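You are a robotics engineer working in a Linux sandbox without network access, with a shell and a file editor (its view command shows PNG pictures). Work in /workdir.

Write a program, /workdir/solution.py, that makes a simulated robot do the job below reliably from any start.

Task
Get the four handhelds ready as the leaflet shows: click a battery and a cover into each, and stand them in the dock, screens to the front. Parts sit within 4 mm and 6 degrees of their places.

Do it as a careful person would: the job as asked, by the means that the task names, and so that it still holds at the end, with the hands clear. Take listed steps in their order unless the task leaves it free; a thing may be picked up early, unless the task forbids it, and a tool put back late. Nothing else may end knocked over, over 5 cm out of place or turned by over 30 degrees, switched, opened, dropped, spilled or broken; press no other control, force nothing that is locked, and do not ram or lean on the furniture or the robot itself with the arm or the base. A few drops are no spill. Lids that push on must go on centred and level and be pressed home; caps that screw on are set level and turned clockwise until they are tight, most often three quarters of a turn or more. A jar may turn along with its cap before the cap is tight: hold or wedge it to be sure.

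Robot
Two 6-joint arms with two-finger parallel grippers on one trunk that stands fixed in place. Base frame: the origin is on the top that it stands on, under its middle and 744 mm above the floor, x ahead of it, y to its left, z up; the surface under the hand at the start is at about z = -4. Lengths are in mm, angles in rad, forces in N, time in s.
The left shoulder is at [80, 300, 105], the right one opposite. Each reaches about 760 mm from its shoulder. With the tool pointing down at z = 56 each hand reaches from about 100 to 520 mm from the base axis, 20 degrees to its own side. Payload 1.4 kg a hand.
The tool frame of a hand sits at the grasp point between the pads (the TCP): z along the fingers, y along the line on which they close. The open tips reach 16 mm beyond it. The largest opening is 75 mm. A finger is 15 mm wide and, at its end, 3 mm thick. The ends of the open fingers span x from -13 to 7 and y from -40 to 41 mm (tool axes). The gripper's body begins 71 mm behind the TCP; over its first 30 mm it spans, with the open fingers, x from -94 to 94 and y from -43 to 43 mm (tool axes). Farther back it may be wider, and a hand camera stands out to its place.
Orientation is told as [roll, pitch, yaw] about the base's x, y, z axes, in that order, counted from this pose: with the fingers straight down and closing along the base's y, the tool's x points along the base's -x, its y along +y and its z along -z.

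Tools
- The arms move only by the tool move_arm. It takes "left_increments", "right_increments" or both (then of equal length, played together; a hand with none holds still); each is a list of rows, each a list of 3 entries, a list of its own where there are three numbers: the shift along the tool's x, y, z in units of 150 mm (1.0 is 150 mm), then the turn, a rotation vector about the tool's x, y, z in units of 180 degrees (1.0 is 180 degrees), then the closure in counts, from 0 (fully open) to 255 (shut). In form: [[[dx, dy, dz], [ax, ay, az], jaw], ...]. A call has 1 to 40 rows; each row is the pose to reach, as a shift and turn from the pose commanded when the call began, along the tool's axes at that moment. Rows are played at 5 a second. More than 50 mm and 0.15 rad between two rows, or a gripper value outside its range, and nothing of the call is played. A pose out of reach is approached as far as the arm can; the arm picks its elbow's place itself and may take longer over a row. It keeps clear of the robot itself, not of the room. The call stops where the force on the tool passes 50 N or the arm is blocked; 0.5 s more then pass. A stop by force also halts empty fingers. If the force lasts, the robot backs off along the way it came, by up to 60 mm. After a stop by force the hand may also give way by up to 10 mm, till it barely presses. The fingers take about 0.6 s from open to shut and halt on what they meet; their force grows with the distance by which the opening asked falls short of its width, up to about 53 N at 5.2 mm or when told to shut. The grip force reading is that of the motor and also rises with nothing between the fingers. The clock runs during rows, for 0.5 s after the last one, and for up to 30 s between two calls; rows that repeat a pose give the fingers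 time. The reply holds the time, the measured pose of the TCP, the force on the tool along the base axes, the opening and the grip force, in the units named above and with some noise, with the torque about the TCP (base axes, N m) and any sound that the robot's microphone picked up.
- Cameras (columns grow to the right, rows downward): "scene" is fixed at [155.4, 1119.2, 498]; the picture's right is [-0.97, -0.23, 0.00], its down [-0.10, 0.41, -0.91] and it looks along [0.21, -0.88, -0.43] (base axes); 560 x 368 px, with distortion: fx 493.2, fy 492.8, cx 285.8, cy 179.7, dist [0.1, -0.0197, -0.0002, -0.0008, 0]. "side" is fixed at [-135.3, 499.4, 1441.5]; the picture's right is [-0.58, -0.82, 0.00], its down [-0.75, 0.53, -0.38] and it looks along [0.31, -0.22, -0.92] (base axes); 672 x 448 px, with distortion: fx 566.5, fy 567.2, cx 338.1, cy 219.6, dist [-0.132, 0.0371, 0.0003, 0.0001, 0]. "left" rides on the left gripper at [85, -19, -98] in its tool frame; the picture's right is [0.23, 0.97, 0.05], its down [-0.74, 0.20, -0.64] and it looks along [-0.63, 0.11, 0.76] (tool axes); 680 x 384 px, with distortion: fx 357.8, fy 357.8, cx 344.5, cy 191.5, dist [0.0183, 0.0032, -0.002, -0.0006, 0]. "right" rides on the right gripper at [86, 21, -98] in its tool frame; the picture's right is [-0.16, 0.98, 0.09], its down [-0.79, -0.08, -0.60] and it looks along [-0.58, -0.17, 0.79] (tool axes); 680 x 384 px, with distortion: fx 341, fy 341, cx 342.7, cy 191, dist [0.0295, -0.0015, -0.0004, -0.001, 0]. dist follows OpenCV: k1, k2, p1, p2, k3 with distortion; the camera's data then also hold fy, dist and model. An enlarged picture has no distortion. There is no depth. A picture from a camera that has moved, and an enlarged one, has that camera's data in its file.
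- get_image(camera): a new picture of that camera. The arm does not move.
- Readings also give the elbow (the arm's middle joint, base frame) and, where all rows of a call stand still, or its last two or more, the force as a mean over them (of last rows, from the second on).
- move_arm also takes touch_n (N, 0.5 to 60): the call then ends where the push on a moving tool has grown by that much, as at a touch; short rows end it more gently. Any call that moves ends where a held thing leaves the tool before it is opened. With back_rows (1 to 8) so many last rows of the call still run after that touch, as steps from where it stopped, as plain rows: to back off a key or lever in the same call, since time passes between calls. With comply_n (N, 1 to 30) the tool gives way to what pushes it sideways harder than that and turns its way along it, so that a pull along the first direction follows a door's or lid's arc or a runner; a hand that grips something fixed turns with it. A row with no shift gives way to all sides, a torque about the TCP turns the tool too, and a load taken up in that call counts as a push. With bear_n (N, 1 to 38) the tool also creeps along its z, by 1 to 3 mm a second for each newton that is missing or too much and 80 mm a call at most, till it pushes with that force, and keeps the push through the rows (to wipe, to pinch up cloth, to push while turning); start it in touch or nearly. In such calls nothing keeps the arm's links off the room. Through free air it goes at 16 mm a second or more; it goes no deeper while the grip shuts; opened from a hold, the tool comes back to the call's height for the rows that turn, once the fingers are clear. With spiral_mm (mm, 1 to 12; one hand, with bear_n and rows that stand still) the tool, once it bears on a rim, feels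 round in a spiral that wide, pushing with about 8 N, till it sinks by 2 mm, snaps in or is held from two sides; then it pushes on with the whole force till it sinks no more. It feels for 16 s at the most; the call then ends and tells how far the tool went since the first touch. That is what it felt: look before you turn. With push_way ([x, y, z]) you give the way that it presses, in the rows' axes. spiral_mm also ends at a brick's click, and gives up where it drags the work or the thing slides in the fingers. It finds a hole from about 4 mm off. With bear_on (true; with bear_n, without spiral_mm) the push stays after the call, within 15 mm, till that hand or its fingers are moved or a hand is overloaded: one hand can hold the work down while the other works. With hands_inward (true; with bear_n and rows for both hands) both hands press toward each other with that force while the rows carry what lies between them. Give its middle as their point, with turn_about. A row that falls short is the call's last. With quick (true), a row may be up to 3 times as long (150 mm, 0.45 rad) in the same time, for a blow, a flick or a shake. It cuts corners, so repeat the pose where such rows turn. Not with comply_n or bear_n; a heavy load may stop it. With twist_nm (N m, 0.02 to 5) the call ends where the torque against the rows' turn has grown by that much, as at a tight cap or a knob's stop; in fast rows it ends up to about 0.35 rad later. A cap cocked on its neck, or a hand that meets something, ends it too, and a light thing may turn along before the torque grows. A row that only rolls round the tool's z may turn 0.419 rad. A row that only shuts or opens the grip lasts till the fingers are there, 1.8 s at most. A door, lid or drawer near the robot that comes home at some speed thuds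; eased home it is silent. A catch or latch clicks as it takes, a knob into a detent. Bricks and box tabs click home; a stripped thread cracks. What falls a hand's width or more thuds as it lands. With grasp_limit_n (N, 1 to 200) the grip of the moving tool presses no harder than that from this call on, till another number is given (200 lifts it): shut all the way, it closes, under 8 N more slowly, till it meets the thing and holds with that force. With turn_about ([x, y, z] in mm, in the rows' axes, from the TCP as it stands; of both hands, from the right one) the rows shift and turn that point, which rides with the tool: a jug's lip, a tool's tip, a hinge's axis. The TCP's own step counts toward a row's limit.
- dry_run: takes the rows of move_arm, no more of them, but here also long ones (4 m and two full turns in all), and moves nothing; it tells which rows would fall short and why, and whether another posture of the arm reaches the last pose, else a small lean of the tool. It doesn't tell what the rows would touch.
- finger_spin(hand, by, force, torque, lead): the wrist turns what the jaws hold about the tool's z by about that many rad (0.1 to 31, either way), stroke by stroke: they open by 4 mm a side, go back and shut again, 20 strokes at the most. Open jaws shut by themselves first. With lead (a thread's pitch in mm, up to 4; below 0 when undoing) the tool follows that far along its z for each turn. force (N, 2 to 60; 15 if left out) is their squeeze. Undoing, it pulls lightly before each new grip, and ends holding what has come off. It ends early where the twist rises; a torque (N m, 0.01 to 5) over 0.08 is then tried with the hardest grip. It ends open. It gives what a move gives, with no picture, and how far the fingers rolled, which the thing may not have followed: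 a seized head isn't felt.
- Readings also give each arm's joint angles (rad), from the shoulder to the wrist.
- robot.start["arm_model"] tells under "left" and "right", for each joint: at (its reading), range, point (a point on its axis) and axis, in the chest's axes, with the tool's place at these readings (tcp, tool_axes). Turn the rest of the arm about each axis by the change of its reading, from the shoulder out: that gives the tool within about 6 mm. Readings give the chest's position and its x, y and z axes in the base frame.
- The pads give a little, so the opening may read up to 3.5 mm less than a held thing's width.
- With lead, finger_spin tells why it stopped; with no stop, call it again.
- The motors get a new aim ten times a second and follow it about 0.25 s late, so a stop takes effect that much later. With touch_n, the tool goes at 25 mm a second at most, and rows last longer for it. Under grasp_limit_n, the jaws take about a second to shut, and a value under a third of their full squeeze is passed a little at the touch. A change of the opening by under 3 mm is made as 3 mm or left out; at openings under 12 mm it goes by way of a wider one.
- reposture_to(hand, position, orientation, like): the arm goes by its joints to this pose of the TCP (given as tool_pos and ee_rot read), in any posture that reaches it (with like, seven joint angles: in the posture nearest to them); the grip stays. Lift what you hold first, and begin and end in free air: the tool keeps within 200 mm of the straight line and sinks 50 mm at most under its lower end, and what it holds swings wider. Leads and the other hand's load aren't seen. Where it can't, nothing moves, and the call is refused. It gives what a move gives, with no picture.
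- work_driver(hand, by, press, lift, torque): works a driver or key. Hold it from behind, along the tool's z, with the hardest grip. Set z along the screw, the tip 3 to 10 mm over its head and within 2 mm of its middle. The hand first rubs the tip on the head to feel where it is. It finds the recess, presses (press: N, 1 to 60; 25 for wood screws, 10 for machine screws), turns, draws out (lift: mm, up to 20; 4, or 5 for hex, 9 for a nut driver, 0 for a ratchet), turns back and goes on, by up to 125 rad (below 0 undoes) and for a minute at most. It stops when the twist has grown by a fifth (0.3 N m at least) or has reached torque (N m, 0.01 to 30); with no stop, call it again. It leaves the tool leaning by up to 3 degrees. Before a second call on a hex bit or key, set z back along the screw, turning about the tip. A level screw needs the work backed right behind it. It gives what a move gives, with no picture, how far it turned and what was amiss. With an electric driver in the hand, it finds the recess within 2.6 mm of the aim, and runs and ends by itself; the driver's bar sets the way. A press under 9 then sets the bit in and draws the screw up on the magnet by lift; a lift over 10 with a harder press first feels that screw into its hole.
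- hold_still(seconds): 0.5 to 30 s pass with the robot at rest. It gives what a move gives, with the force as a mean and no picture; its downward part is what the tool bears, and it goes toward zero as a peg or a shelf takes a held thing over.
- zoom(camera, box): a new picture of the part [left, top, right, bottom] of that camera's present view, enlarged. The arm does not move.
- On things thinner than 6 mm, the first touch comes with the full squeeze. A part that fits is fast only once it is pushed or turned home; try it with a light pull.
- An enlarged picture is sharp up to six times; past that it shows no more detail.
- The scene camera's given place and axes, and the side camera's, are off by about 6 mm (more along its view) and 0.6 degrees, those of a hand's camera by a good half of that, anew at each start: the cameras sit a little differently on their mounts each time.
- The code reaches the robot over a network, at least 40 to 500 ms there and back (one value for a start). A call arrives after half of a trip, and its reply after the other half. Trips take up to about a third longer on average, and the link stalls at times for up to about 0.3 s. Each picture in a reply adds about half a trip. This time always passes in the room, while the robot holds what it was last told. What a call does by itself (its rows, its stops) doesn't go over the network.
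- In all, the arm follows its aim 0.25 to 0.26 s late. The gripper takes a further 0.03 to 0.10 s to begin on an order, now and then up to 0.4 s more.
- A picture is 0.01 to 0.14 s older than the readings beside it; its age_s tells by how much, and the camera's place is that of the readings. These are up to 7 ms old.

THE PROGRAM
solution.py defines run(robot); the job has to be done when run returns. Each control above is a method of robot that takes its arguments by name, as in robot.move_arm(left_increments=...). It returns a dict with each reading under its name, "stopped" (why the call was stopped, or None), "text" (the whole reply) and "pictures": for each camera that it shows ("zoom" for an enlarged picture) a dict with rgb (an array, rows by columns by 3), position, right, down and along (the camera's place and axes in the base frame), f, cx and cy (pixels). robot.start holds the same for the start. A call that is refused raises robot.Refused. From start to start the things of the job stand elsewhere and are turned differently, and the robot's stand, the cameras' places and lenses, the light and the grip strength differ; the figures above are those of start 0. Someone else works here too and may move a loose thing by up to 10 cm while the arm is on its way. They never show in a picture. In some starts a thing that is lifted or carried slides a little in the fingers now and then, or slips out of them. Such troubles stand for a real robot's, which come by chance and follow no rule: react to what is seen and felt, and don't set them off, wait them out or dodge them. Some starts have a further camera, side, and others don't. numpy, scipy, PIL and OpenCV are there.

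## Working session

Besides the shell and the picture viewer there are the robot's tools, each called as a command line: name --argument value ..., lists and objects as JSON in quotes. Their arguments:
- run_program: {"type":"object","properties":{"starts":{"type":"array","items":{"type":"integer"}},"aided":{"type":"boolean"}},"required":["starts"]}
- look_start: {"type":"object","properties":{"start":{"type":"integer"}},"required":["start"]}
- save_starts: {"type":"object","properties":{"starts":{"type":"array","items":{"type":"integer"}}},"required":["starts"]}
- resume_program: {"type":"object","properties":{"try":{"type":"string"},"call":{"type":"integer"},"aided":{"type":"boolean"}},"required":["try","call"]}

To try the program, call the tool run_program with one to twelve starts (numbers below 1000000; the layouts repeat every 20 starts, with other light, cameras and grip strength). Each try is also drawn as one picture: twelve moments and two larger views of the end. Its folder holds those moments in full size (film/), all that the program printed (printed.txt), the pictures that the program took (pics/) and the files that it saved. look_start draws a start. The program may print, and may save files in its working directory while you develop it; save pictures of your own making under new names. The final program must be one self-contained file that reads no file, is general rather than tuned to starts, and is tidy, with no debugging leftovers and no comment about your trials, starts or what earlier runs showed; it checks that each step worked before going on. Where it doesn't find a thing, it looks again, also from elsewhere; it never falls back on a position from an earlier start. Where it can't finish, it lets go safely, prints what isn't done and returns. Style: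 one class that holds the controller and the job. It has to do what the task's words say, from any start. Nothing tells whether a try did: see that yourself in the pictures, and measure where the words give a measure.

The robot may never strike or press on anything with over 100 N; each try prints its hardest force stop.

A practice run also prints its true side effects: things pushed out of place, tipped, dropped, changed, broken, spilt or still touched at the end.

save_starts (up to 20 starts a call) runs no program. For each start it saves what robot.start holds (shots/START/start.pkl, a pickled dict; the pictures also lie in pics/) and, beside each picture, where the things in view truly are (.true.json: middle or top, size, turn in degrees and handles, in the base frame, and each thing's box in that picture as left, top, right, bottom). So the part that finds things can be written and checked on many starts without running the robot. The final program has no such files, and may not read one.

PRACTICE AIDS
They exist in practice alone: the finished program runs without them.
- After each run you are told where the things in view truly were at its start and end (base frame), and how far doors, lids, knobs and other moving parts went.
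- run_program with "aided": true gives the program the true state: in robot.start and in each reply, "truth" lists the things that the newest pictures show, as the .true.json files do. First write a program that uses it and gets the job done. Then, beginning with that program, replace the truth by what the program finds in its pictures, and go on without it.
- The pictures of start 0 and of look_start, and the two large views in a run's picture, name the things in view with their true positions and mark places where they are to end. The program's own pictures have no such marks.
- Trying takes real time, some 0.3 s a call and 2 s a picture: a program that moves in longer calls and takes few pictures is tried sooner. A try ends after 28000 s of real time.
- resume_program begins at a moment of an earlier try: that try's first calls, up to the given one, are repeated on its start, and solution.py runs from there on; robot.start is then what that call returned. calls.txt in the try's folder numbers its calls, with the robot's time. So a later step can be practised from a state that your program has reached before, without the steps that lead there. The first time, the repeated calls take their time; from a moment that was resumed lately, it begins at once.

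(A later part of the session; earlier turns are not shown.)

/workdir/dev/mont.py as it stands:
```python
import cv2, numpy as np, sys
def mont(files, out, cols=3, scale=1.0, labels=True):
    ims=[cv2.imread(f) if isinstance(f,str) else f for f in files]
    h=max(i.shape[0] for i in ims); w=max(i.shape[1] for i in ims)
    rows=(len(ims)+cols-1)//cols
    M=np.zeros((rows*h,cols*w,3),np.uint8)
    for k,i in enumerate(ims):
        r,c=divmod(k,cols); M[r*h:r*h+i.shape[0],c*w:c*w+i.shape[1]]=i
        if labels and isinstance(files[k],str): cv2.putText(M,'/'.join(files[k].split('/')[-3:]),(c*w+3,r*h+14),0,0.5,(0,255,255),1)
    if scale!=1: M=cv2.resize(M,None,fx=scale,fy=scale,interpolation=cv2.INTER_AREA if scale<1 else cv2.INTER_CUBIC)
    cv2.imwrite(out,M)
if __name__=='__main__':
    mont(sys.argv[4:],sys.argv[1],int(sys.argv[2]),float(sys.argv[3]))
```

```bash
cd /workdir && ls . src dev runs && cat src/a_geom.py src/b_arm.py src/c_shape.py
```

```text
.:
dev
pics
runs
shots
solution.py
src
start0

dev:
ba1.pkl
ba1.py
ba2.py
ba2z.py
ba3.pkl
ba3.py
common.py
det1.py
dk.py
e1.py
e2.py
e3.py
exp_base.py
fing.py
kin0.py
m1.png
m2.png
mont.py
pm.py
rect.py

runs:
002_start3
003_start12
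004_start3
005_start11
006_start0
006_start14
006_start19
006_start4
006_start5
006_start9

src:
a_geom.py
b_arm.py
c_shape.py
e_view.py
import itertools
import math

import cv2
import numpy as np
from scipy import ndimage
from scipy.optimize import least_squares
from scipy.spatial.transform import Rotation

HANDS = ("left", "right")
OTHER = {"left": "right", "right": "left"}
DOWN = np.diag([-1.0, 1.0, -1.0, 1.0])  # the tool pointing down, closing along y


# ---------------------------------------------------------------- poses (4 x 4, mm)

def shift(x=0.0, y=0.0, z=0.0):
    pose = np.eye(4)
    pose[:3, 3] = x, y, z
    return pose


def turn(x=0.0, y=0.0, z=0.0):
    """The turn by a rotation vector in degrees."""
    return nudge(np.r_[0.0, 0.0, 0.0, np.radians([x, y, z])])


def nudge(v):
    """The pose of a shift (mm) and a rotation vector (rad)."""
    pose = np.eye(4)
    pose[:3, :3] = cv2.Rodrigues(np.array(v[3:6], float))[0]
    pose[:3, 3] = v[:3]
    return pose


def inverse(pose):
    out = np.eye(4)
    out[:3, :3] = pose[:3, :3].T
    out[:3, 3] = -pose[:3, :3].T @ pose[:3, 3]
    return out


def apply(pose, points):
    return np.asarray(points, float) @ pose[:3, :3].T + pose[:3, 3]


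def rotvec(matrix):
    m = matrix
    v = 0.5 * np.array([m[2, 1] - m[1, 2], m[0, 2] - m[2, 0], m[1, 0] - m[0, 1]])
    sine, cosine = math.sqrt(v @ v), 0.5 * (m[0, 0] + m[1, 1] + m[2, 2] - 1)
    if cosine < -0.9:
        return Rotation.from_matrix(m[:3, :3]).as_rotvec()
    return v if sine < 1e-9 else v * (math.atan2(sine, cosine) / sine)


def offset(a, b):
    """Shift and rotation vector that lead from pose a to pose b, in the outer axes."""
    return np.concatenate([b[:3, 3] - a[:3, 3], rotvec(b[:3, :3] @ a[:3, :3].T)])


def moved(pose, v):
    """The pose shifted, and turned about its own origin, in the outer axes."""
    out = nudge(v)
    out[:3, :3] = out[:3, :3] @ pose[:3, :3]
    out[:3, 3] += pose[:3, 3]
    return out


def gap(a, b):
    """Distance (mm) and angle (degrees) between two poses."""
    v = offset(a, b)
    return np.linalg.norm(v[:3]), math.degrees(np.linalg.norm(v[3:]))


def heading(pose):
    return math.degrees(math.atan2(pose[1, 0], pose[0, 0]))


def lean(pose):
    return math.degrees(math.acos(np.clip(pose[2, 2], -1, 1)))


def lying(x, y, z, yaw):
    return shift(x, y, z) @ turn(z=yaw)


# ---------------------------------------------------------------- kinematics

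JOINTS = [0, 1, 3, 4, 5, 6]  # the third reading belongs to no joint
SQUARE = np.array([0, 0, np.pi / 2, np.pi / 2, np.pi / 2, 0])  # upper arm up, tool down


class Arm:
    """Kinematics of one arm: a yaw joint, three parallel joints, a side tilt and a roll."""

    def __init__(self, model, chest):
        self.limits = np.array(model["range"], float)[JOINTS]
        self.at = np.array(model["at"], float)[JOINTS]
        self.points = np.array(model["point"], float)[JOINTS] + chest
        self.axes = np.array(model["axis"], float)[JOINTS]
        self.axes /= np.linalg.norm(self.axes, axis=1)[:, None]
        self.tool = shift(*(np.array(model["tcp"]) + chest))
        self.tool[:3, :3] = Rotation.from_matrix(np.array(model["tool_axes"]).T).as_matrix()
        self.tool, self.points, self.axes = self.chain(SQUARE)
        self.at = SQUARE
        p = self.points
        self.foot = p[0, :2]
        self.sense = np.sign([self.axes[0, 2], self.axes[4, 0], self.axes[5, 2]])
        self.wrist = apply(inverse(self.tool), [p[5, 0], p[5, 1], p[4, 2]])
        self.shoulder = np.array([p[1, 0] - p[0, 0], p[1, 2]])
        self.upper = p[2, 2] - p[1, 2]
        self.fore = math.hypot(p[3, 0] - p[2, 0], p[3, 2] - p[2, 2])
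        self.crook = math.atan2(p[3, 2] - p[2, 2], p[3, 0] - p[2, 0])
        self.neck = p[3, 2] - p[4, 2]

    def chain(self, q):
        """The tool's pose, and a point and the direction of each joint's axis."""
        rot, pos = np.eye(3), np.zeros(3)
        points, axes = np.empty((6, 3)), np.empty((6, 3))
        for i in range(6):
            points[i], axes[i] = rot @ self.points[i] + pos, rot @ self.axes[i]
            rot = rot @ cv2.Rodrigues(self.axes[i] * (q[i] - self.at[i]))[0]
            pos = points[i] - rot @ self.points[i]
        pose = shift(*pos)
        pose[:3, :3] = rot
        return pose @ self.tool, points, axes

    def pose(self, q):
        return self.chain(q)[0]

    def posture(self, pose):
        """A pose as the wrist's bearing, radius and height, and the tool's pitch, tilt and roll."""
        wrist = apply(pose, self.wrist)
        dx, dy = wrist[:2] - self.foot
        bearing = math.atan2(dy, dx)
        c, s = math.cos(bearing), math.sin(bearing)
        m = np.array([[c, s, 0], [-s, c, 0], [0, 0, 1]]) @ pose[:3, :3] @ DOWN[:3, :3]
        return np.array([bearing, math.hypot(dx, dy), wrist[2], math.atan2(m[0, 2], m[2, 2]),
                         -math.asin(max(-1.0, min(1.0, m[1, 2]))), math.atan2(m[1, 0], m[1, 1])])

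    def from_posture(self, posture):
        bearing, radius, height, pitch, tilt, roll = posture
        pitch, tilt, roll = np.degrees([pitch, tilt, roll])
        return (lying(*self.foot, 0, math.degrees(bearing)) @ shift(radius, 0, height) @ turn(y=pitch)
                @ turn(x=tilt) @ turn(z=roll) @ DOWN @ shift(*-self.wrist))

    def joints(self, pose):
        """The joint angles of a pose, limits aside, or None where the arm is too short."""
        bearing, radius, height, pitch, tilt, roll = self.posture(pose)
        out = radius + self.neck * math.sin(pitch) - self.shoulder[0]
        up = height + self.neck * math.cos(pitch) - self.shoulder[1]
        cosine = (out ** 2 + up ** 2 - self.upper ** 2 - self.fore ** 2) / (2 * self.upper * self.fore)
        if abs(cosine) > 1:
            return None
        bend = math.acos(cosine)
        first = math.atan2(out, up) - math.atan2(self.fore * math.sin(bend), self.upper + self.fore * cosine)
        second = bend + self.crook
        return np.array([bearing * self.sense[0], first, second, pitch + np.pi - first - second,
                         np.pi / 2 + tilt * self.sense[1], roll * self.sense[2]])

    def slack(self, pose):
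        """Degrees that the joint nearest to its end has left at a pose; below 0 out of reach."""
        q = self.joints(pose)
        if q is None:
            return -90.0
        stretch = q[2] - self.crook - 0.25
        return math.degrees(min((q - self.limits[:, 0]).min(), (self.limits[:, 1] - q).min(), stretch))


# ---------------------------------------------------------------- shapes

LIGHT = np.array([0.33, 0.34, 0.33])  # colour contrasts: what grows towards the inside of an edge
ORANGE = np.array([1.0, -0.4, -0.6])
BLUE = np.array([-0.4, -0.6, 1.0])
GOLD = np.array([0.5, 0.5, 0.0])
EYE = np.eye(3)


def rectangle(x0, x1, y0, y1):
    return [(x0, y0), (x1, y0), (x1, y1), (x0, y1)]


def disc(x, y, radius, corners=10):
    return [(x + radius * math.cos(a), y + radius * math.sin(a))
            for a in np.linspace(0, 2 * np.pi, corners, endpoint=False)]


def arrow(tail, neck, tip, shaft, barb):
    return [(-shaft, tail), (shaft, tail), (shaft, neck), (barb, neck), (0, tip), (-barb, neck), (-shaft, neck)]


class Shape:
    """Points on the edges of a thing, and the blocks by which it hides things."""

    def __init__(self, step):
        self.step = step
        self.rows, self.blocks = [], []

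    def edge(self, a, b, face, flank, tint, rounding=0.0, weight=1.0, crease=0.0, either=False):
        """An edge between two faces. It counts by `weight` as an outline or a printed line
        (no flank), and by `crease` where both faces show. `either`: of any polarity."""
        a, b = np.array(a, float), np.array(b, float)
        length = np.linalg.norm(b - a)
        count = max(1, int(length / self.step))
        for t in (np.arange(count) + 0.8) / (count + 0.6):
            self.rows.append(np.r_[a + t * (b - a), (b - a) / length, face, flank, tint,
                                   rounding, weight, crease, either])

    def mark(self, frame, polygon, tint, weight=1.0, sides=None):
        """A printed polygon, anticlockwise in the xy plane of a frame."""
        corners = apply(frame, [(x, y, 0) for x, y in polygon])
        for i in sides or range(len(corners)):
            self.edge(corners[i], corners[(i + 1) % len(corners)], frame[:3, 2], np.zeros(3), tint, weight=weight)

    def box(self, frame, half, tint, rounding, top=1.0, upright=1.0, bottom=1.0, crease=0.0, either=False):
        half, rot = np.array(half, float), frame[:3, :3]
        for along, first, second in ((0, 2, 1), (1, 2, 0), (2, 0, 1)):
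            for s, t in itertools.product((1, -1), repeat=2):
                weight = upright if along == 2 else top if s > 0 else bottom
                middle = (s * EYE[first] + t * EYE[second]) * half
                reach = EYE[along] * (half - rounding)
                if weight:
                    self.edge(apply(frame, middle - reach), apply(frame, middle + reach), s * rot[:, first],
                              t * rot[:, second], tint, rounding, weight,
                              crease if along != 2 and s > 0 else 0.0, either)

    def block(self, frame, half):
        self.blocks.append((frame, np.array(half, float)))

    def done(self):
        table = np.array(self.rows)
        self.point, self.along, self.face, self.flank, self.tint = (table[:, i:i + 3] for i in range(0, 15, 3))
        self.rounding, self.weight, self.crease, self.either = table[:, 15:].T
        return self

    def seen_from(self, eye):
        """The edge points that face an eye: index, place, way to the inside and weight."""
        ray = eye - self.point
        ray /= np.linalg.norm(ray, axis=1)[:, None]
        on_face, on_flank = (self.face * ray).sum(1), (self.flank * ray).sum(1)
        printed = ~self.flank.any(1)
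        outline = ~printed & (on_face * on_flank < 0)
        weight = np.where(outline | printed & (on_face > 0.2), self.weight,
                          self.crease * ((on_face > 0.1) & (on_flank > 0)))
        both = self.face + self.flank
        out = np.where(outline[:, None], np.cross(self.along, ray), both)
        out *= (np.sign((out * both).sum(1)) / (np.linalg.norm(out, axis=1) + 1e-9))[:, None]
        inside = np.where(printed[:, None], np.cross(self.face, self.along),
                          np.where(outline[:, None], -out, -self.flank))
        point = self.point + self.rounding[:, None] * (out - both)
        index = np.flatnonzero(weight > 0)
        index = index[~hidden(eye, point[index], self.blocks, -0.7)]
        return index, point[index], inside[index], weight[index]


def hidden(eye, points, blocks, margin):
    """Which points lie behind one of the blocks, grown by a margin."""
    out = np.zeros(len(points), bool)
    for frame, half in blocks:
        back = inverse(frame)
        start = apply(back, eye)
        ray = apply(back, points) - start + 1e-9
        a, b = (-half - margin - start) / ray, (half + margin - start) / ray
        enter, leave = np.minimum(a, b).max(1), np.maximum(a, b).min(1)
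        out |= (enter < leave) & (enter < 1) & (leave > 0)
    return out


class Pattern:
    """How a face looks in one colour contrast: polygons with their values, painted in order."""

    def __init__(self, tint, cell, yaws, layers):
        self.tint, self.cell = tint, cell
        self.radius = np.linalg.norm(layers[0][0], axis=1).max()
        size = 2 * int(self.radius / cell) + 3
        self.turns = []
        for yaw in yaws:
            canvas = np.zeros((4 * size, 4 * size, 2), np.float32)
            for polygon, value in layers:
                corners = np.array(polygon) @ turn(z=yaw)[:2, :2].T * 4 / cell + 2 * size - 0.5
                cv2.fillPoly(canvas, [np.rint(corners).astype(np.int32)], (value, 1))
            self.turns.append((yaw, *cv2.split(cv2.resize(canvas, (size, size), interpolation=cv2.INTER_AREA))))
```

```bash
cd /workdir && cat src/e_view.py dev/common.py dev/pm.py
```

```text
# ---------------------------------------------------------------- pictures

class View:
    """A picture without distortion; all poses given to it are in the camera's axes."""

    def __init__(self, picture):
        self.f, self.centre = picture["f"], np.array([picture["cx"], picture["cy"]])
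        self.matrix = np.array([[self.f, 0, self.centre[0]], [0, self.f, self.centre[1]], [0, 0, 1]])
        self.rgb = picture["rgb"].astype(np.float32)
        self.free = np.ones(self.rgb.shape[:2], np.uint8)
        if picture.get("dist") is not None:
            lens = self.matrix.copy()
            lens[1, 1] = picture["fy"]
            maps = cv2.initUndistortRectifyMap(lens, np.array(picture["dist"], float), None, self.matrix,
                                               self.free.shape[::-1], cv2.CV_32FC1)
            self.rgb = cv2.remap(self.rgb, *maps, cv2.INTER_CUBIC, borderMode=cv2.BORDER_REPLICATE)
            self.free = cv2.remap(self.free, *maps, cv2.INTER_NEAREST)
        self.free = cv2.erode(self.free, np.ones((5, 5), np.uint8), borderValue=0)
        self.pose = shift(*picture["position"])
        axes = np.array([picture["right"], picture["down"], picture["along"]]).T
        self.pose[:3, :3] = Rotation.from_matrix(axes).as_matrix()

    def project(self, points):
        return self.centre + self.f * points[..., :2] / np.maximum(points[..., 2:], 1.0)

    def shows(self, points):
        """Which points fall on a free part of the picture."""
        u, v = np.rint(self.project(points)).astype(int).T
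        height, width = self.free.shape
        ok = (points[:, 2] > 20) & (u >= 0) & (u < width) & (v >= 0) & (v < height)
        ok[ok] = self.free[v[ok], u[ok]] > 0
        return ok

    def mask(self, points, margin):
        """Leave out the part of the picture that a convex body covers."""
        points = points[points[:, 2] > 10]
        if len(points) > 2:
            hull = cv2.convexHull(np.rint(self.project(points)).astype(np.int32))
            cv2.fillConvexPoly(self.free, hull, 0)
            cv2.polylines(self.free, [hull], True, 0, 2 * margin)

    def plan(self, plane, half, cell):
        """The picture laid onto a plane (rows along its y), and which cells of it are in view."""
        x, y = np.meshgrid(*(np.arange(-int(h / cell), int(h / cell) + 1) * cell for h in half))
        points = apply(plane, np.c_[x.ravel(), y.ravel(), np.zeros(x.size)])
        steep = np.abs(points @ plane[:3, 2]) > 0.33 * np.linalg.norm(points, axis=1)
        pixels = self.project(points).reshape(*x.shape, 2).astype(np.float32)
        smooth = cv2.GaussianBlur(self.rgb, (0, 0), 0.5 * cell)
        return cv2.remap(smooth, pixels, None, cv2.INTER_LINEAR), (self.shows(points) & steep).reshape(x.shape)

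    def candidates(self, pattern, plane, half, count):
        """The likeliest poses of a pattern on a plane, by masked correlation over all turns."""
        cell = pattern.cell
        colour, seen = self.plan(plane, np.add(half, pattern.radius), cell)
        seen = seen.astype(np.float32)
        value = (colour @ pattern.tint).astype(np.float32) * seen
        best, yaws = np.zeros_like(value), np.zeros_like(value)
        for yaw, ink, area in pattern.turns:
            n, t, tt, v, vv, tv = (cv2.filter2D(a, -1, b, borderType=cv2.BORDER_CONSTANT) for a, b in (
                (seen, area), (seen, ink), (seen, ink * ink), (value, area), (value * value, area), (value, ink)))
            n = np.maximum(n, 1)
            spread = np.maximum(tt - t * t / n, 0.02 * n) * np.maximum(vv - v * v / n, 60 * n)
            score = (tv - t * v / n) / np.sqrt(spread) * np.clip(2 * n / area.sum() - 0.5, 0, 1)
            yaws[score > best] = yaw
            best = np.maximum(best, score)
        found = []
        while len(found) < count and best.max() > 0.45:
            row, column = (int(i) for i in np.unravel_index(best.argmax(), best.shape))
            found.append(plane @ lying((column - best.shape[1] // 2) * cell, (row - best.shape[0] // 2) * cell,
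                                       0, yaws[row, column]))
            cv2.circle(best, (column, row), int(30 / cell), 0, -1)
        return found

    def edges(self, shape, pose, blocks=()):
        """The shape's edge points in view: index, place, pixel, normal to the inside and weight."""
        index, point, inside, weight = shape.seen_from(inverse(pose)[:3, 3])
        point = apply(pose, point)
        ok = self.shows(point) & ~hidden(np.zeros(3), point, blocks, 1.0)
        index, point, inside, weight = index[ok], point[ok], inside[ok], weight[ok]
        pixel = self.project(point)
        along = self.project(point + 0.1 * shape.along[index] @ pose[:3, :3].T) - pixel
        normal = along[:, ::-1] * (1, -1) / (np.linalg.norm(along, axis=1)[:, None] + 1e-12)
        inward = self.project(point + 0.1 * inside @ pose[:3, :3].T) - pixel
        normal *= np.sign((normal * inward).sum(1))[:, None]
        spacing = np.linalg.norm(along, axis=1) * 10 * shape.step
        return index, point, pixel, normal, weight * np.minimum(1, spacing / 5)

    def slopes(self, shape, index, pixel, normal, reach):
        """The contrast along each edge's normal, in half pixels."""
        steps = np.arange(-2 * reach - 2, 2 * reach + 3) / 2
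        line = pixel[:, None] + steps[:, None] * normal[:, None]
        side = 1.2 * normal[:, None, ::-1] * (1, -1)
        colour = sum(cv2.remap(self.rgb, (line + k * side).astype(np.float32), None, cv2.INTER_LINEAR,
                               borderMode=cv2.BORDER_REPLICATE) for k in (-1, 0, 1)) / 3
        value = np.einsum("ijk,ik->ij", colour, shape.tint[index])
        slope = ndimage.correlate1d(value, [-0.3, -0.45, 0, 0.45, 0.3], axis=1)[:, 2:-2]
        return steps[2:-2], np.where(shape.either[index, None] > 0, np.abs(slope), slope)

    def match(self, shape, index, pixel, normal, reach):
        """For each edge point, how far along its normal the picture has that edge, and how strong."""
        steps, slope = self.slopes(shape, index, pixel, normal, reach + 1)
        before, here, after = slope[:, :-2], slope[:, 1:-1], slope[:, 2:]
        merit = here * (here >= before) * (here > after) * np.exp(-(steps[1:-1] / (reach + 1)) ** 2)
        best = merit.argmax(1)
        rows = np.arange(len(best))
        a, b, c = before[rows, best], here[rows, best], after[rows, best]
        fine = np.clip(0.25 * (a - c) / np.minimum(a - 2 * b + c, -1e-6), -0.25, 0.25)
        return steps[1 + best] + fine, np.where(merit[rows, best] > 0, b, 0)

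    def jacobian(self, pose, point, normal):
        """How the edge points move along their normals with a nudge of the thing."""
        depth = point[:, 2:]
        pull = self.f / depth * np.c_[normal, -(normal * point[:, :2] / depth).sum(1)]
        return np.c_[pull @ pose[:3, :3], np.cross(point - pose[:3, 3], pull) @ pose[:3, :3]]

    def fit(self, shape, pose, spread, blocks=(), reaches=(6, 4, 3, 2, 2)):
        """Fit a shape to the picture's edges, from a guess that is good to `spread` (its own axes)."""
        guess, prior = pose, np.diag(1 / np.asarray(spread, float) ** 2)
        for reach in reaches:
            index, point, pixel, normal, weight = self.edges(shape, pose, blocks)
            if len(index) < 12:
                return Fit(guess)
            miss, strength = self.match(shape, index, pixel, normal, reach)
            trust = weight * np.clip((strength - 1.5) / 4, 0, 1)
            jac = self.jacobian(pose, point, normal)
            back = offset(np.eye(4), inverse(pose) @ guess)
            step, left = np.zeros(6), miss
            for width in (0.8 * reach, 0.5 * reach, 0.3 * reach):
                share = trust / (1 + (left / width) ** 2) ** 2
                information = jac.T @ (jac * share[:, None]) / EDGE_NOISE ** 2
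                pull = jac.T @ (share * miss) / EDGE_NOISE ** 2
                step = np.linalg.solve(information + prior, pull + prior @ back)
                left = miss - jac @ step
            pose = pose @ nudge(step)
        good = (trust * (np.abs(left) < 1)).sum()
        return Fit(pose, information, pull - information @ step, good / weight.sum(), good)


EDGE_NOISE = 0.7  # pixels


class Fit:
    """A measured pose: the cost of a nudge v of it is v'Iv/2 - pull'v. `score` is the share of
    the edges in view that were found, `support` their amount."""

    def __init__(self, pose, information=None, pull=None, score=0.0, support=0.0):
        self.pose, self.information, self.pull, self.score, self.support = pose, information, pull, score, support
import pickle, json, glob, sys, os, time
for _f in sorted(glob.glob('/workdir/src/[a-y]_*.py')): exec(compile(open(_f).read(),_f,'exec'))
np.set_printoptions(precision=2,suppress=True,linewidth=200)
def start(s): return pickle.load(open(f'/workdir/shots/{s}/start.pkl','rb'))
def truth(s):
    T={}
    for f in glob.glob(f'/workdir/shots/{s%20}/pics/*.true.json'):
        for t in json.load(open(f))['things']: T[(t['name'],tuple(t['centre']))]=t
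    return list(T.values())
S0=start(0)
ARMS={h:Arm(S0['arm_model'][h],np.array(S0['chest position'])) for h in HANDS}
from mont import mont
exec(open('/workdir/dev/pm.py').read())
# parametric models, for measuring
def battery_p(p):
    s=Shape(2.5); top=shift(z=p['top'])
    s.box(np.eye(4),(p['w'],27.5,7),BLUE,p['r'],bottom=0.3)
    s.mark(top,rectangle(-p['lw'],p['lw'],p['l0'],p['l1']),GOLD)
    s.mark(top,rectangle(-p['lw'],p['lw'],p['l1'],p['l2']),-BLUE,0.3,(1,2,3))
    s.mark(top,arrow(p['a0'],p['a1'],p['a2'],p['as'],p['ab']),-GOLD)
    for x in (-p['pp'],0,p['pp']): s.mark(top,rectangle(x-p['pw'],x+p['pw'],p['p0'],p['p1']),GOLD)
    s.mark(top,rectangle(-13,7,p['b0'],p['b1']),-LIGHT,0.5,(0,2)); s.mark(top,rectangle(-13,13,p['b2'],p['b3']),-LIGHT,0.5,(0,2))
    s.block(np.eye(4),(18.5,27.5,7)); return s.done()
PB=dict(top=7.1,w=18.6,r=1.2,lw=17,l0=-26,l1=15.2,l2=26,a0=-10.6,a1=-.3,a2=12.4,ab=12,pp=8.9,pw=3.5,p0=16.8,p1=24.8,b0=-21.4,b1=-19.2,b2=-16.7,b3=-14.5,**{'as':4.1})
def hand_p(p):
    s=Shape(3.0); t=p['t']
    s.box(shift(z=11-t/2),(p['w'],75,t/2),ORANGE,p['r'],bottom=0,upright=0.5,crease=0.2)
    for yaw,a,b,c,d in ((0,p['w'],75,p['bw'],p['bl']),(90,75,p['w'],p['bl'],p['bw']),(180,p['w'],75,p['bw'],p['bl']),(270,75,p['w'],p['bl'],p['bw'])):
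        s.mark(turn(z=yaw)@shift(y=-b)@turn(x=90),rectangle(-a+1,a-1,11-t,11),ORANGE,0.5,(0,))
        F=shift(y=p['by'])@turn(z=yaw)
        s.edge(apply(F,(-c,-d,11)),apply(F,(c,-d,11)),EYE[2],F[:3,1],ORANGE,p['br'],1,0.2)
    fl=shift(z=p['fl'])
    s.mark(fl,arrow(p['a0'],p['a1'],p['a2'],p['as'],p['ab']),LIGHT)
    for x in (-p['pp'],0,p['pp']): s.mark(fl,rectangle(x-p['pw'],x+p['pw'],p['p0'],p['p1']),GOLD)
    s.mark(shift(z=p['dz']),disc(0,p['dy'],p['dr']),-ORANGE)
    s.block(shift(z=-4),(27,75,7))
    for k in (1,-1): s.block(shift(k*23.15,0,7),(3.85,75,4)); s.block(shift(0,k*51.65,7),(27,23.35,4))
    return s.done()
PH=dict(t=8,w=27,r=1.2,bw=19.3,bl=28.3,by=0,br=1.5,fl=3.2,a0=-11.5,a1=-.5,a2=13,ab=12.8,pp=9.4,pw=3.7,p0=17.6,p1=26,dz=11.2,dy=58.5,dr=5.2,**{'as':4.4})
def cover_p(p):
    s=Shape(2.5); s.box(np.eye(4),(p['w'],34,p['h']),-LIGHT,p['r'],bottom=0.6); s.block(np.eye(4),(24,34,5.5)); return s.done()
PC=dict(w=24,h=5.5,r=1.2)
def dock_p(p):
    s=Shape(4.0); h=p['h']
    s.box(shift(z=h/2),(180,p['w'],h/2),-LIGHT,p['r'],bottom=0.5); s.block(shift(z=h/2),(180,p['w'],h/2))
    for k in (-1.5,-.5,.5,1.5):
        M=shift(k*p['pitch'],p['my'],p['mz'])@turn(x=-p['lean'])
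        s.box(M@shift(z=-17),(p['pw'],p['pt'],17),-LIGHT,p['pr'],bottom=0); 
        for e in (1,-1): s.block(M@shift(0,e*(p['pt']-2.5),-22),(p['pw'],2.5,22)); s.block(M@shift(e*(p['pw']-2.5),0,-22),(2.5,p['pt'],22))
        s.mark(M@shift(z=-p['iz']),rectangle(-p['iw'],p['iw'],-p['it'],p['it']),-LIGHT,0.5,(1,2,3))
        s.mark(shift(z=p['lz']),disc(k*p['pitch'],p['ly'],p['lr'],6),np.array([-.5,1,-.5]),2)
    return s.done()
PD=dict(h=18,w=50,r=2,pitch=82,my=15,mz=57,lean=12,pw=34,pt=18,pr=1.5,iw=28.5,it=12.5,iz=3,lz=18.3,ly=-36,lr=2.3)
def draw(view,items,k=2):
    o=cv2.resize(np.clip(view.rgb,0,255).astype(np.uint8)[...,::-1],None,fx=k,fy=k,interpolation=cv2.INTER_CUBIC)
    o=(255*(o/255.)**0.7).astype(np.uint8)
    cs,_=cv2.findContours(cv2.resize(view.free,None,fx=k,fy=k,interpolation=0),cv2.RETR_LIST,1); cv2.drawContours(o,cs,-1,(255,0,255),1)
    for it in items:
        sh,T=it[:2]; i,P,px,n,w=view.edges(sh,T,it[3] if len(it)>3 else ())
        for p in px: cv2.circle(o,tuple(np.rint(((p+.5)*k-.5)*16).astype(int)),12,(0,255,0),-1,cv2.LINE_AA,4)
        if len(it)>2 and len(px): cv2.putText(o,it[2],tuple((px.mean(0)*k).astype(int)),0,0.5,(255,255,0),2)
    return o
def tpose(t):
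    T=lying(*t['centre'],t['yaw'])
    if t['name']=='charging dock': T[2,3]=t['foot_top_z'][0]
    return T
def unscale(T,s): T=T.copy(); T[:3,3]/=s; return T
def readpose(r,h):
    T=shift(*r[h+'_tool_pos']); T[:3,:3]=Rotation.from_euler('xyz',r[h+'_ee_rot']).as_matrix(); return T@DOWN
FING=np.array([(-40,1.25,-22.5),(-8.1,-0.15,14.7),(3.65,0.2,16.45),(4.5,2.8,16.6),(4.7,7.6,-11.3),(4.85,16.85,-33.7)])
def fshape(o,camy):
    s=Shape(1.0)
    for side in (1,-1):
        P=(FING+[0,o/2,0])*[1,side,1]
        for i in range(0 if o/2-side*camy>6 else 2,5):
            a,b=(P[i+1],P[i]) if side>0 else (P[i],P[i+1])
            s.edge(a,b,(.66,0,-.75),np.zeros(3),-LIGHT,weight=3 if i==2 else 1)
    return s.done()
def fmask(v,M,o):
    Ti=inverse(M)
    for side in (1,-1):
        for part in (list(FING[:5])+[(5,0,-22)],[FING[0],FING[4],(5,0,-11),(5,25,-52),(5,27,-62),(5,27,-75),(5,0,-75),(-90,1,-58),(-90,1,-75)]):
            v.mask(apply(Ti,(np.array(part)+[0,o/2,0])*[1,side,1]),4)
    v.mask(apply(Ti,list(itertools.product((8,-90),(-62,62),(-64,-100)))),2)
PATS={'handheld':Pattern(ORANGE,3,range(0,180,6),[(rectangle(-35,35,-85,85),0),(rectangle(-27,27,-75,75),1),(rectangle(-20,20,-29,29),0)]),
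 'battery':Pattern(GOLD,2,range(0,360,12),[(rectangle(-23,23,-32,32),0),(rectangle(-17,17,-26,15),1),(arrow(-10.6,-.3,12.4,4.1,12),0.1),(rectangle(-12.5,12.5,17,25),.6),(rectangle(-13,11,-21,-14.5),.5)]),
 'battery cover':Pattern(-LIGHT,3,range(0,180,10),[(rectangle(-35,35,-45,45),0),(rectangle(-26,26,-36,36),1)]),
 'charging dock':Pattern(-LIGHT,6,range(-135,-44,3),[(rectangle(-200,200,-70,80),0),(rectangle(-180,180,-58,55),1)])}
TOP={'handheld':11,'battery':7,'battery cover':0,'charging dock':18}
PD.update({'h': 20, 'w': 50, 'r': 2.5, 'pitch': 84.4, 'my': 16.01, 'mz': 55.92, 'lean': 20, 'pw': 34.53, 'pt': 17, 'pr': 2, 'iw': 28.51, 'it': 12.51, 'iz': 3.01, 'lz': 20.5, 'ly': -34, 'lr': 2.61})
def dock_p(p):
    s=Shape(4.0); h=p['h']
    s.box(shift(z=h/2),(180,p['w'],h/2),-LIGHT,p['r'],bottom=0.5); s.block(shift(z=h/2),(179,p['w']-1,h/2-.5))
    for k in (-1.5,-.5,.5,1.5):
        M=shift(k*p['pitch'],p['my'],p['mz'])@turn(x=-p['lean'])
        s.box(M@shift(z=-17),(p['pw'],p['pt'],17),-LIGHT,p['pr'],bottom=0)
        for yaw,a,b,c,d in ((0,p['pw'],p['pt'],p['iw'],p['it']),(90,p['pt'],p['pw'],p['it'],p['iw']),(180,p['pw'],p['pt'],p['iw'],p['it']),(270,p['pt'],p['pw'],p['it'],p['iw'])):
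            F=M@turn(z=yaw); s.block(F@shift(0,3-b,-22),(a,2.5,21.5))
            s.edge(apply(F,(-c,-d,-p['iz'])),apply(F,(c,-d,-p['iz'])),F[:3,2],F[:3,1],LIGHT,p['ir'],.7,.4)
        s.mark(shift(z=p['lz']),disc(k*p['pitch'],p['ly'],p['lr'],6),np.array([-.5,1,-.2]),3)
    return s.done()
PD=dict(h=22.1,w=50.1,r=1.5,pitch=85.1,my=0,mz=59,lean=8.2,pw=34.6,pt=17.9,pr=1.5,iw=28.3,it=12.3,iz=0.3,ir=2,lz=22.5,ly=-38.4,lr=2.3)
PD=dict(h=22,w=50.01,r=2.5,pitch=85.0,my=1.3,mz=58.6,lean=10,pw=35,pt=18,pr=2.3,iw=28.2,it=12.2,iz=0.0,ir=1.5,lz=22.9,ly=-38.4,lr=2.35)
PH.update({'t': 9.6, 'w': 27, 'r': 1.1, 'bw': 19.0, 'bl': 28.1, 'by': 0.0, 'br': 1.8, 'fl': 4.2, 'a0': -11, 'a1': -0.3, 'a2': 13.2, 'ab': 13, 'pp': 9.4, 'pw': 3.74, 'p0': 17.8, 'p1': 26.2, 'dz': 11.3, 'dy': 58.6, 'dr': 5.0, 'as': 4.5})
PB.update({'top': 7.1, 'w': 18.5, 'r': 1.0, 'lw': 16.72, 'l0': -25.6, 'l1': 15.25, 'l2': 25.5, 'a0': -10.4, 'a1': -0.1, 'a2': 12.4, 'ab': 11.7, 'pp': 8.7, 'pw': 3.46, 'p0': 16.8, 'p1': 24.65, 'b0': -21.0, 'b1': -18.9, 'b2': -16.3, 'b3': -14.2, 'as': 4.0})
PC.update(h=5.45,r=1.15)
```

```bash
cd /workdir && cat dev/exp_base.py dev/e3.py dev/det1.py dev/ba3.py
```

```text
import pickle
class Rig:
    def __init__(s, robot):
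        s.robot=robot; s.r=robot.start; s.log=[]
        s.arm={h:Arm(robot.start['arm_model'][h],np.array([0,0,105.])) for h in HANDS}
        s.cmd={h:s.read(h) for h in HANDS}; s.jaw={h:0 for h in HANDS}
        s.truth=robot.start.get('truth')
    def read(s,h):
        T=shift(*s.r[h+'_tool_pos']); T[:3,:3]=Rotation.from_euler('xyz',s.r[h+'_ee_rot']).as_matrix(); return T@DOWN
    def play(s,h,poses,**kw):
        for k in range(0,len(poses),40):
            ps=poses[k:k+40]; inv=inverse(s.cmd[h])
            rows=[[list((inv@p)[:3,3]/150),list(rotvec(inv@p)/np.pi),s.jaw[h]] for p in ps]
            s.r=s.robot.move_arm(**{h+'_increments':rows},**kw)
            s.cmd[h]=ps[-1]
            s.log.append(('move',h,ps[-1],{k:v for k,v in s.r.items() if k!='pictures'}))
            v=offset(ps[-1],s.read(h))
            extra=[l for l in s.r['text'].split('\n') if not l.startswith(('left','right','chest','clock'))]
            print(s.r['clock'],h,'at',s.read(h)[:3,3],'err',v[:3].round(1),np.degrees(v[3:]).round(1),'F',s.r[h+'_force'],'op',s.r[h+'_opening'],s.r[h+'_gripper_force'],extra)
            if s.r['stopped']:
                s.cmd[h]=s.read(h); return False
        return True
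    def go(s,h,T,mm=35,rad=0.12,**kw):
        a=s.arm[h]; p0,p1=a.posture(s.cmd[h]),a.posture(T)
        if a.slack(T)<0: print('SLACK',a.slack(T))
        n=1
        while True:
            ps=[a.from_posture(p0+(p1-p0)*t) for t in np.linspace(0,1,n+1)]
            g=np.array([gap(x,y) for x,y in zip(ps,ps[1:])]).max(0)
            if g[0]<mm and g[1]<np.degrees(rad): break
            n+=1
        return s.play(h,ps[1:],**kw)
    def pic(s,h,tag=''):
        r=s.robot.get_image(camera=h)
        s.log.append(('pic',h,r['pictures'][h],{k:v for k,v in s.r.items() if k!='pictures'},r.get('truth'),tag))
        return r['pictures'][h]
    def zoom(s,c,box,tag=''):
        r=s.robot.zoom(camera=c,box=[int(b) for b in box])
        s.log.append(('zoom',c,r['pictures']['zoom'],{k:v for k,v in s.r.items() if k!='pictures'},r.get('truth'),tag))
    def zoomat(s,c,P,size,tag=''):
        p=s.robot.start['pictures'][c]; d=np.array(P)-p['position']; z=d@p['along']
        x,y=d@p['right']/z,d@p['down']/z; k=1+p['dist'][0]*(x*x+y*y)
        u,v=p['cx']+p['f']*x*k,p['cy']+p['f']*y*k; w=size/2*p['f']/z
        H,W=p['rgb'].shape[:2]
        try: s.zoom(c,[max(0,u-w*1.5),max(0,v-w),min(W,u+w*1.5),min(H,v+w)],tag)
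        except s.robot.Refused as e: print('refused',e)
    def grip(s,h,j,**kw):
        s.jaw[h]=j; s.play(h,[s.cmd[h]]*2,**kw)
    def save(s):
        pickle.dump((s.robot.start,s.log),open('log.pkl','wb'))
def run(robot):
    s=Rig(robot)
    try: exp(s)
    finally: s.save()
def exp(s):
    import io,contextlib
    with contextlib.redirect_stdout(io.StringIO()):
      for h,sg in (('left',1),('right',-1)):
        a=s.arm[h]
        def P(b,r,z,pitch=0,tilt=0,roll=0): return a.from_posture([np.radians(b*sg),r,z+166,np.radians(pitch),np.radians(tilt*sg),np.radians(roll*sg)])
        s.go(h,P(0,280,140)); s.go(h,P(-30,300,190,-30,0,0)); s.pic(h,'jaw')
        for j in (85,140,220):
            s.grip(h,j); s.pic(h,'jaw')
        s.jaw[h]=0
        for v in [(-25,220,140),(25,180,130),(-10,170,130),(-55,300,140,0,0,55),(-30,380,110,0,0,-50),(-45,400,100,0,0,45),(-35,440,110,-8,0,35),(-35,380,140,0,30,-80),(-35,320,140,0,-30,80),(-40,330,100,12,0,40),(-40,330,80,0,0,40),(-40,330,80,0,0,-40),(-20,280,70,0,0,20),(0,260,55),(0,260,55,0,0,90),(0,260,55,0,0,-90),(10,220,140)]:
            s.go(h,P(*v)); s.pic(h)
from common import *
SH={'handheld':hand_p(PH),'battery':battery_p(PB),'battery cover':cover_p(PC),'charging dock':dock_p(PD)}
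def load(run):
    st,log=pickle.load(open(f'../runs/{run}/log.pkl','rb')); out=[]; MM={}
    for l in log:
        if l[0] not in('pic','zoom') or l[1] not in HANDS: continue
        v=View(l[2]); h=v.h=l[1]; v.r=l[3]; v.truth=l[4]; v.tool=readpose(l[3],h); M=inverse(v.tool)@v.pose; o=l[3][h+'_opening']; v.zoom=l[0]=='zoom'
        if h not in MM: MM[h]=inverse(v.fit(fshape(o,M[1,3]),inverse(M),[2.5,2.5,4,.004,.004,.004],reaches=(25,16,10,6,4,3,2)).pose)
        v.M=MM[h]; fmask(v,v.M,o); v.cam=v.tool@v.M; v.q=np.array(l[3][h+'_joint angles'])[JOINTS]; v.rgb=v.rgb; out.append(v)
    return out
if __name__=='__main__':
    vs=load('006_start4'); T=truth(4); s=352/360; ims=[]
    for v in [vs[i] for i in (0,4,5,7,10,25)]:
        items=[]; t0=time.time()
        for n in SH:
            z=[tpose(t)[2,3] for t in T if t['name']==n][0]
            plane=unscale(inverse(v.cam)@shift(330,v.tool[1,3],z),s)@shift(z=TOP[n])
            for c in v.candidates(PATS[n],plane,(250,330),6):
                fs=[v.fit(SH[n],c@shift(z=-TOP[n])@turn(z=k),[20,20,20,.08,.08,.2],reaches=(12,8,6,4,3,2,2)) for k in ((0,180) if n=='handheld' else (0,))]
                f=max(fs,key=lambda f:f.score); items.append((SH[n],f.pose,'%.2f %d'%(f.score,f.support)))
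        print(time.time()-t0); ims.append(draw(v,items))
    mont(ims,'m1.png',2,0.72)
# free camera poses from all things, per run
from det1 import *
from scipy.sparse import lil_matrix
from scipy.optimize._numdiff import approx_derivative
R=pickle.load(open('ba1.pkl','rb')); OUT={}
for run,s,T,out in R:
    vs=load(run); obs=[]; cams=[]; keep=[]
    for v,items in zip(vs,out):
        if v.zoom: continue
        fs=[(i,v.fit(SH[n],P,[3,3,3,.02,.02,.02],reaches=(2,2))) for i,n,P,sc,su in items if sc>(.65 if 'dock' in n else .8) and su>25]
        if sum(f.support for i,f in fs)<120: continue
        i,f=max(fs,key=lambda a:a[1].support); cams.append(tpose(T[i])@inverse(unscale(f.pose,1/s))); keep.append(v)
        obs+=[(len(cams)-1,i,f,np.linalg.cholesky(f.information+1e-6*np.eye(6)).T) for i,f in fs]
    nT=len(T); kinds=list(SH)
    def res(x):
        O=[lying(*x[3*i:3*i+2],x[3*nT+kinds.index(t['name'])],0)@tpose(t)@turn(z=x[3*i+2]) for i,t in enumerate(T)]; sc=s+x[3*nT+4]*.001
        C=[inverse(moved(c,x[3*nT+5+6*k:3*nT+11+6*k])) for k,c in enumerate(cams)]
        return np.concatenate([L@offset(np.eye(4),inverse(f.pose)@unscale(C[k]@O[i],sc)) for k,i,f,L in obs]+[x[:3*nT+4]/.3,x[3*nT+4:3*nT+5]])
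    x=np.zeros(3*nT+5+6*len(cams)); S=lil_matrix((len(res(x)),len(x)))
    for j,(k,i,f,L) in enumerate(obs): S[6*j:6*j+6,3*i:3*i+3]=1; S[6*j:6*j+6,3*nT:3*nT+5]=1; S[6*j:6*j+6,3*nT+5+6*k:3*nT+11+6*k]=1
    for j in range(3*nT+5): S[6*len(obs)+j,j]=1
    for it in range(6):
        J=approx_derivative(res,x,sparsity=S,method='2-point',abs_step=1e-6).toarray(); r=res(x); e=(r[:6*len(obs)].reshape(-1,6)**2).sum(1); w=np.r_[np.repeat(1/(1+e/(30 if it>1 else 1e4)),6),np.ones(3*nT+5)]
        x-=np.linalg.solve(J.T@(J*w[:,None]),J.T@(w*r))
    print(run,len(cams),'chi2',[round(float(np.median([e[j] for j,o in enumerate(obs) if T[o[1]]['name']==n])),1) for n in kinds],'dz',x[3*nT:3*nT+5],'xy',np.abs(x[:3*nT]).max())
    OUT[run]=[(v.h,v.q,v.tool,moved(c,x[3*nT+5+6*k:3*nT+11+6*k])@inverse(v.M),v.r) for k,(v,c) in enumerate(zip(keep,cams))]
pickle.dump(OUT,open('ba3.pkl','wb'))
for h,q,tool,true,r in OUT['006_start4']: print(h,np.degrees(q).round(),offset(tool,true)*[1,1,1,57.3,57.3,57.3],np.array(gap(ARMS[h].pose(q),tool)))
```

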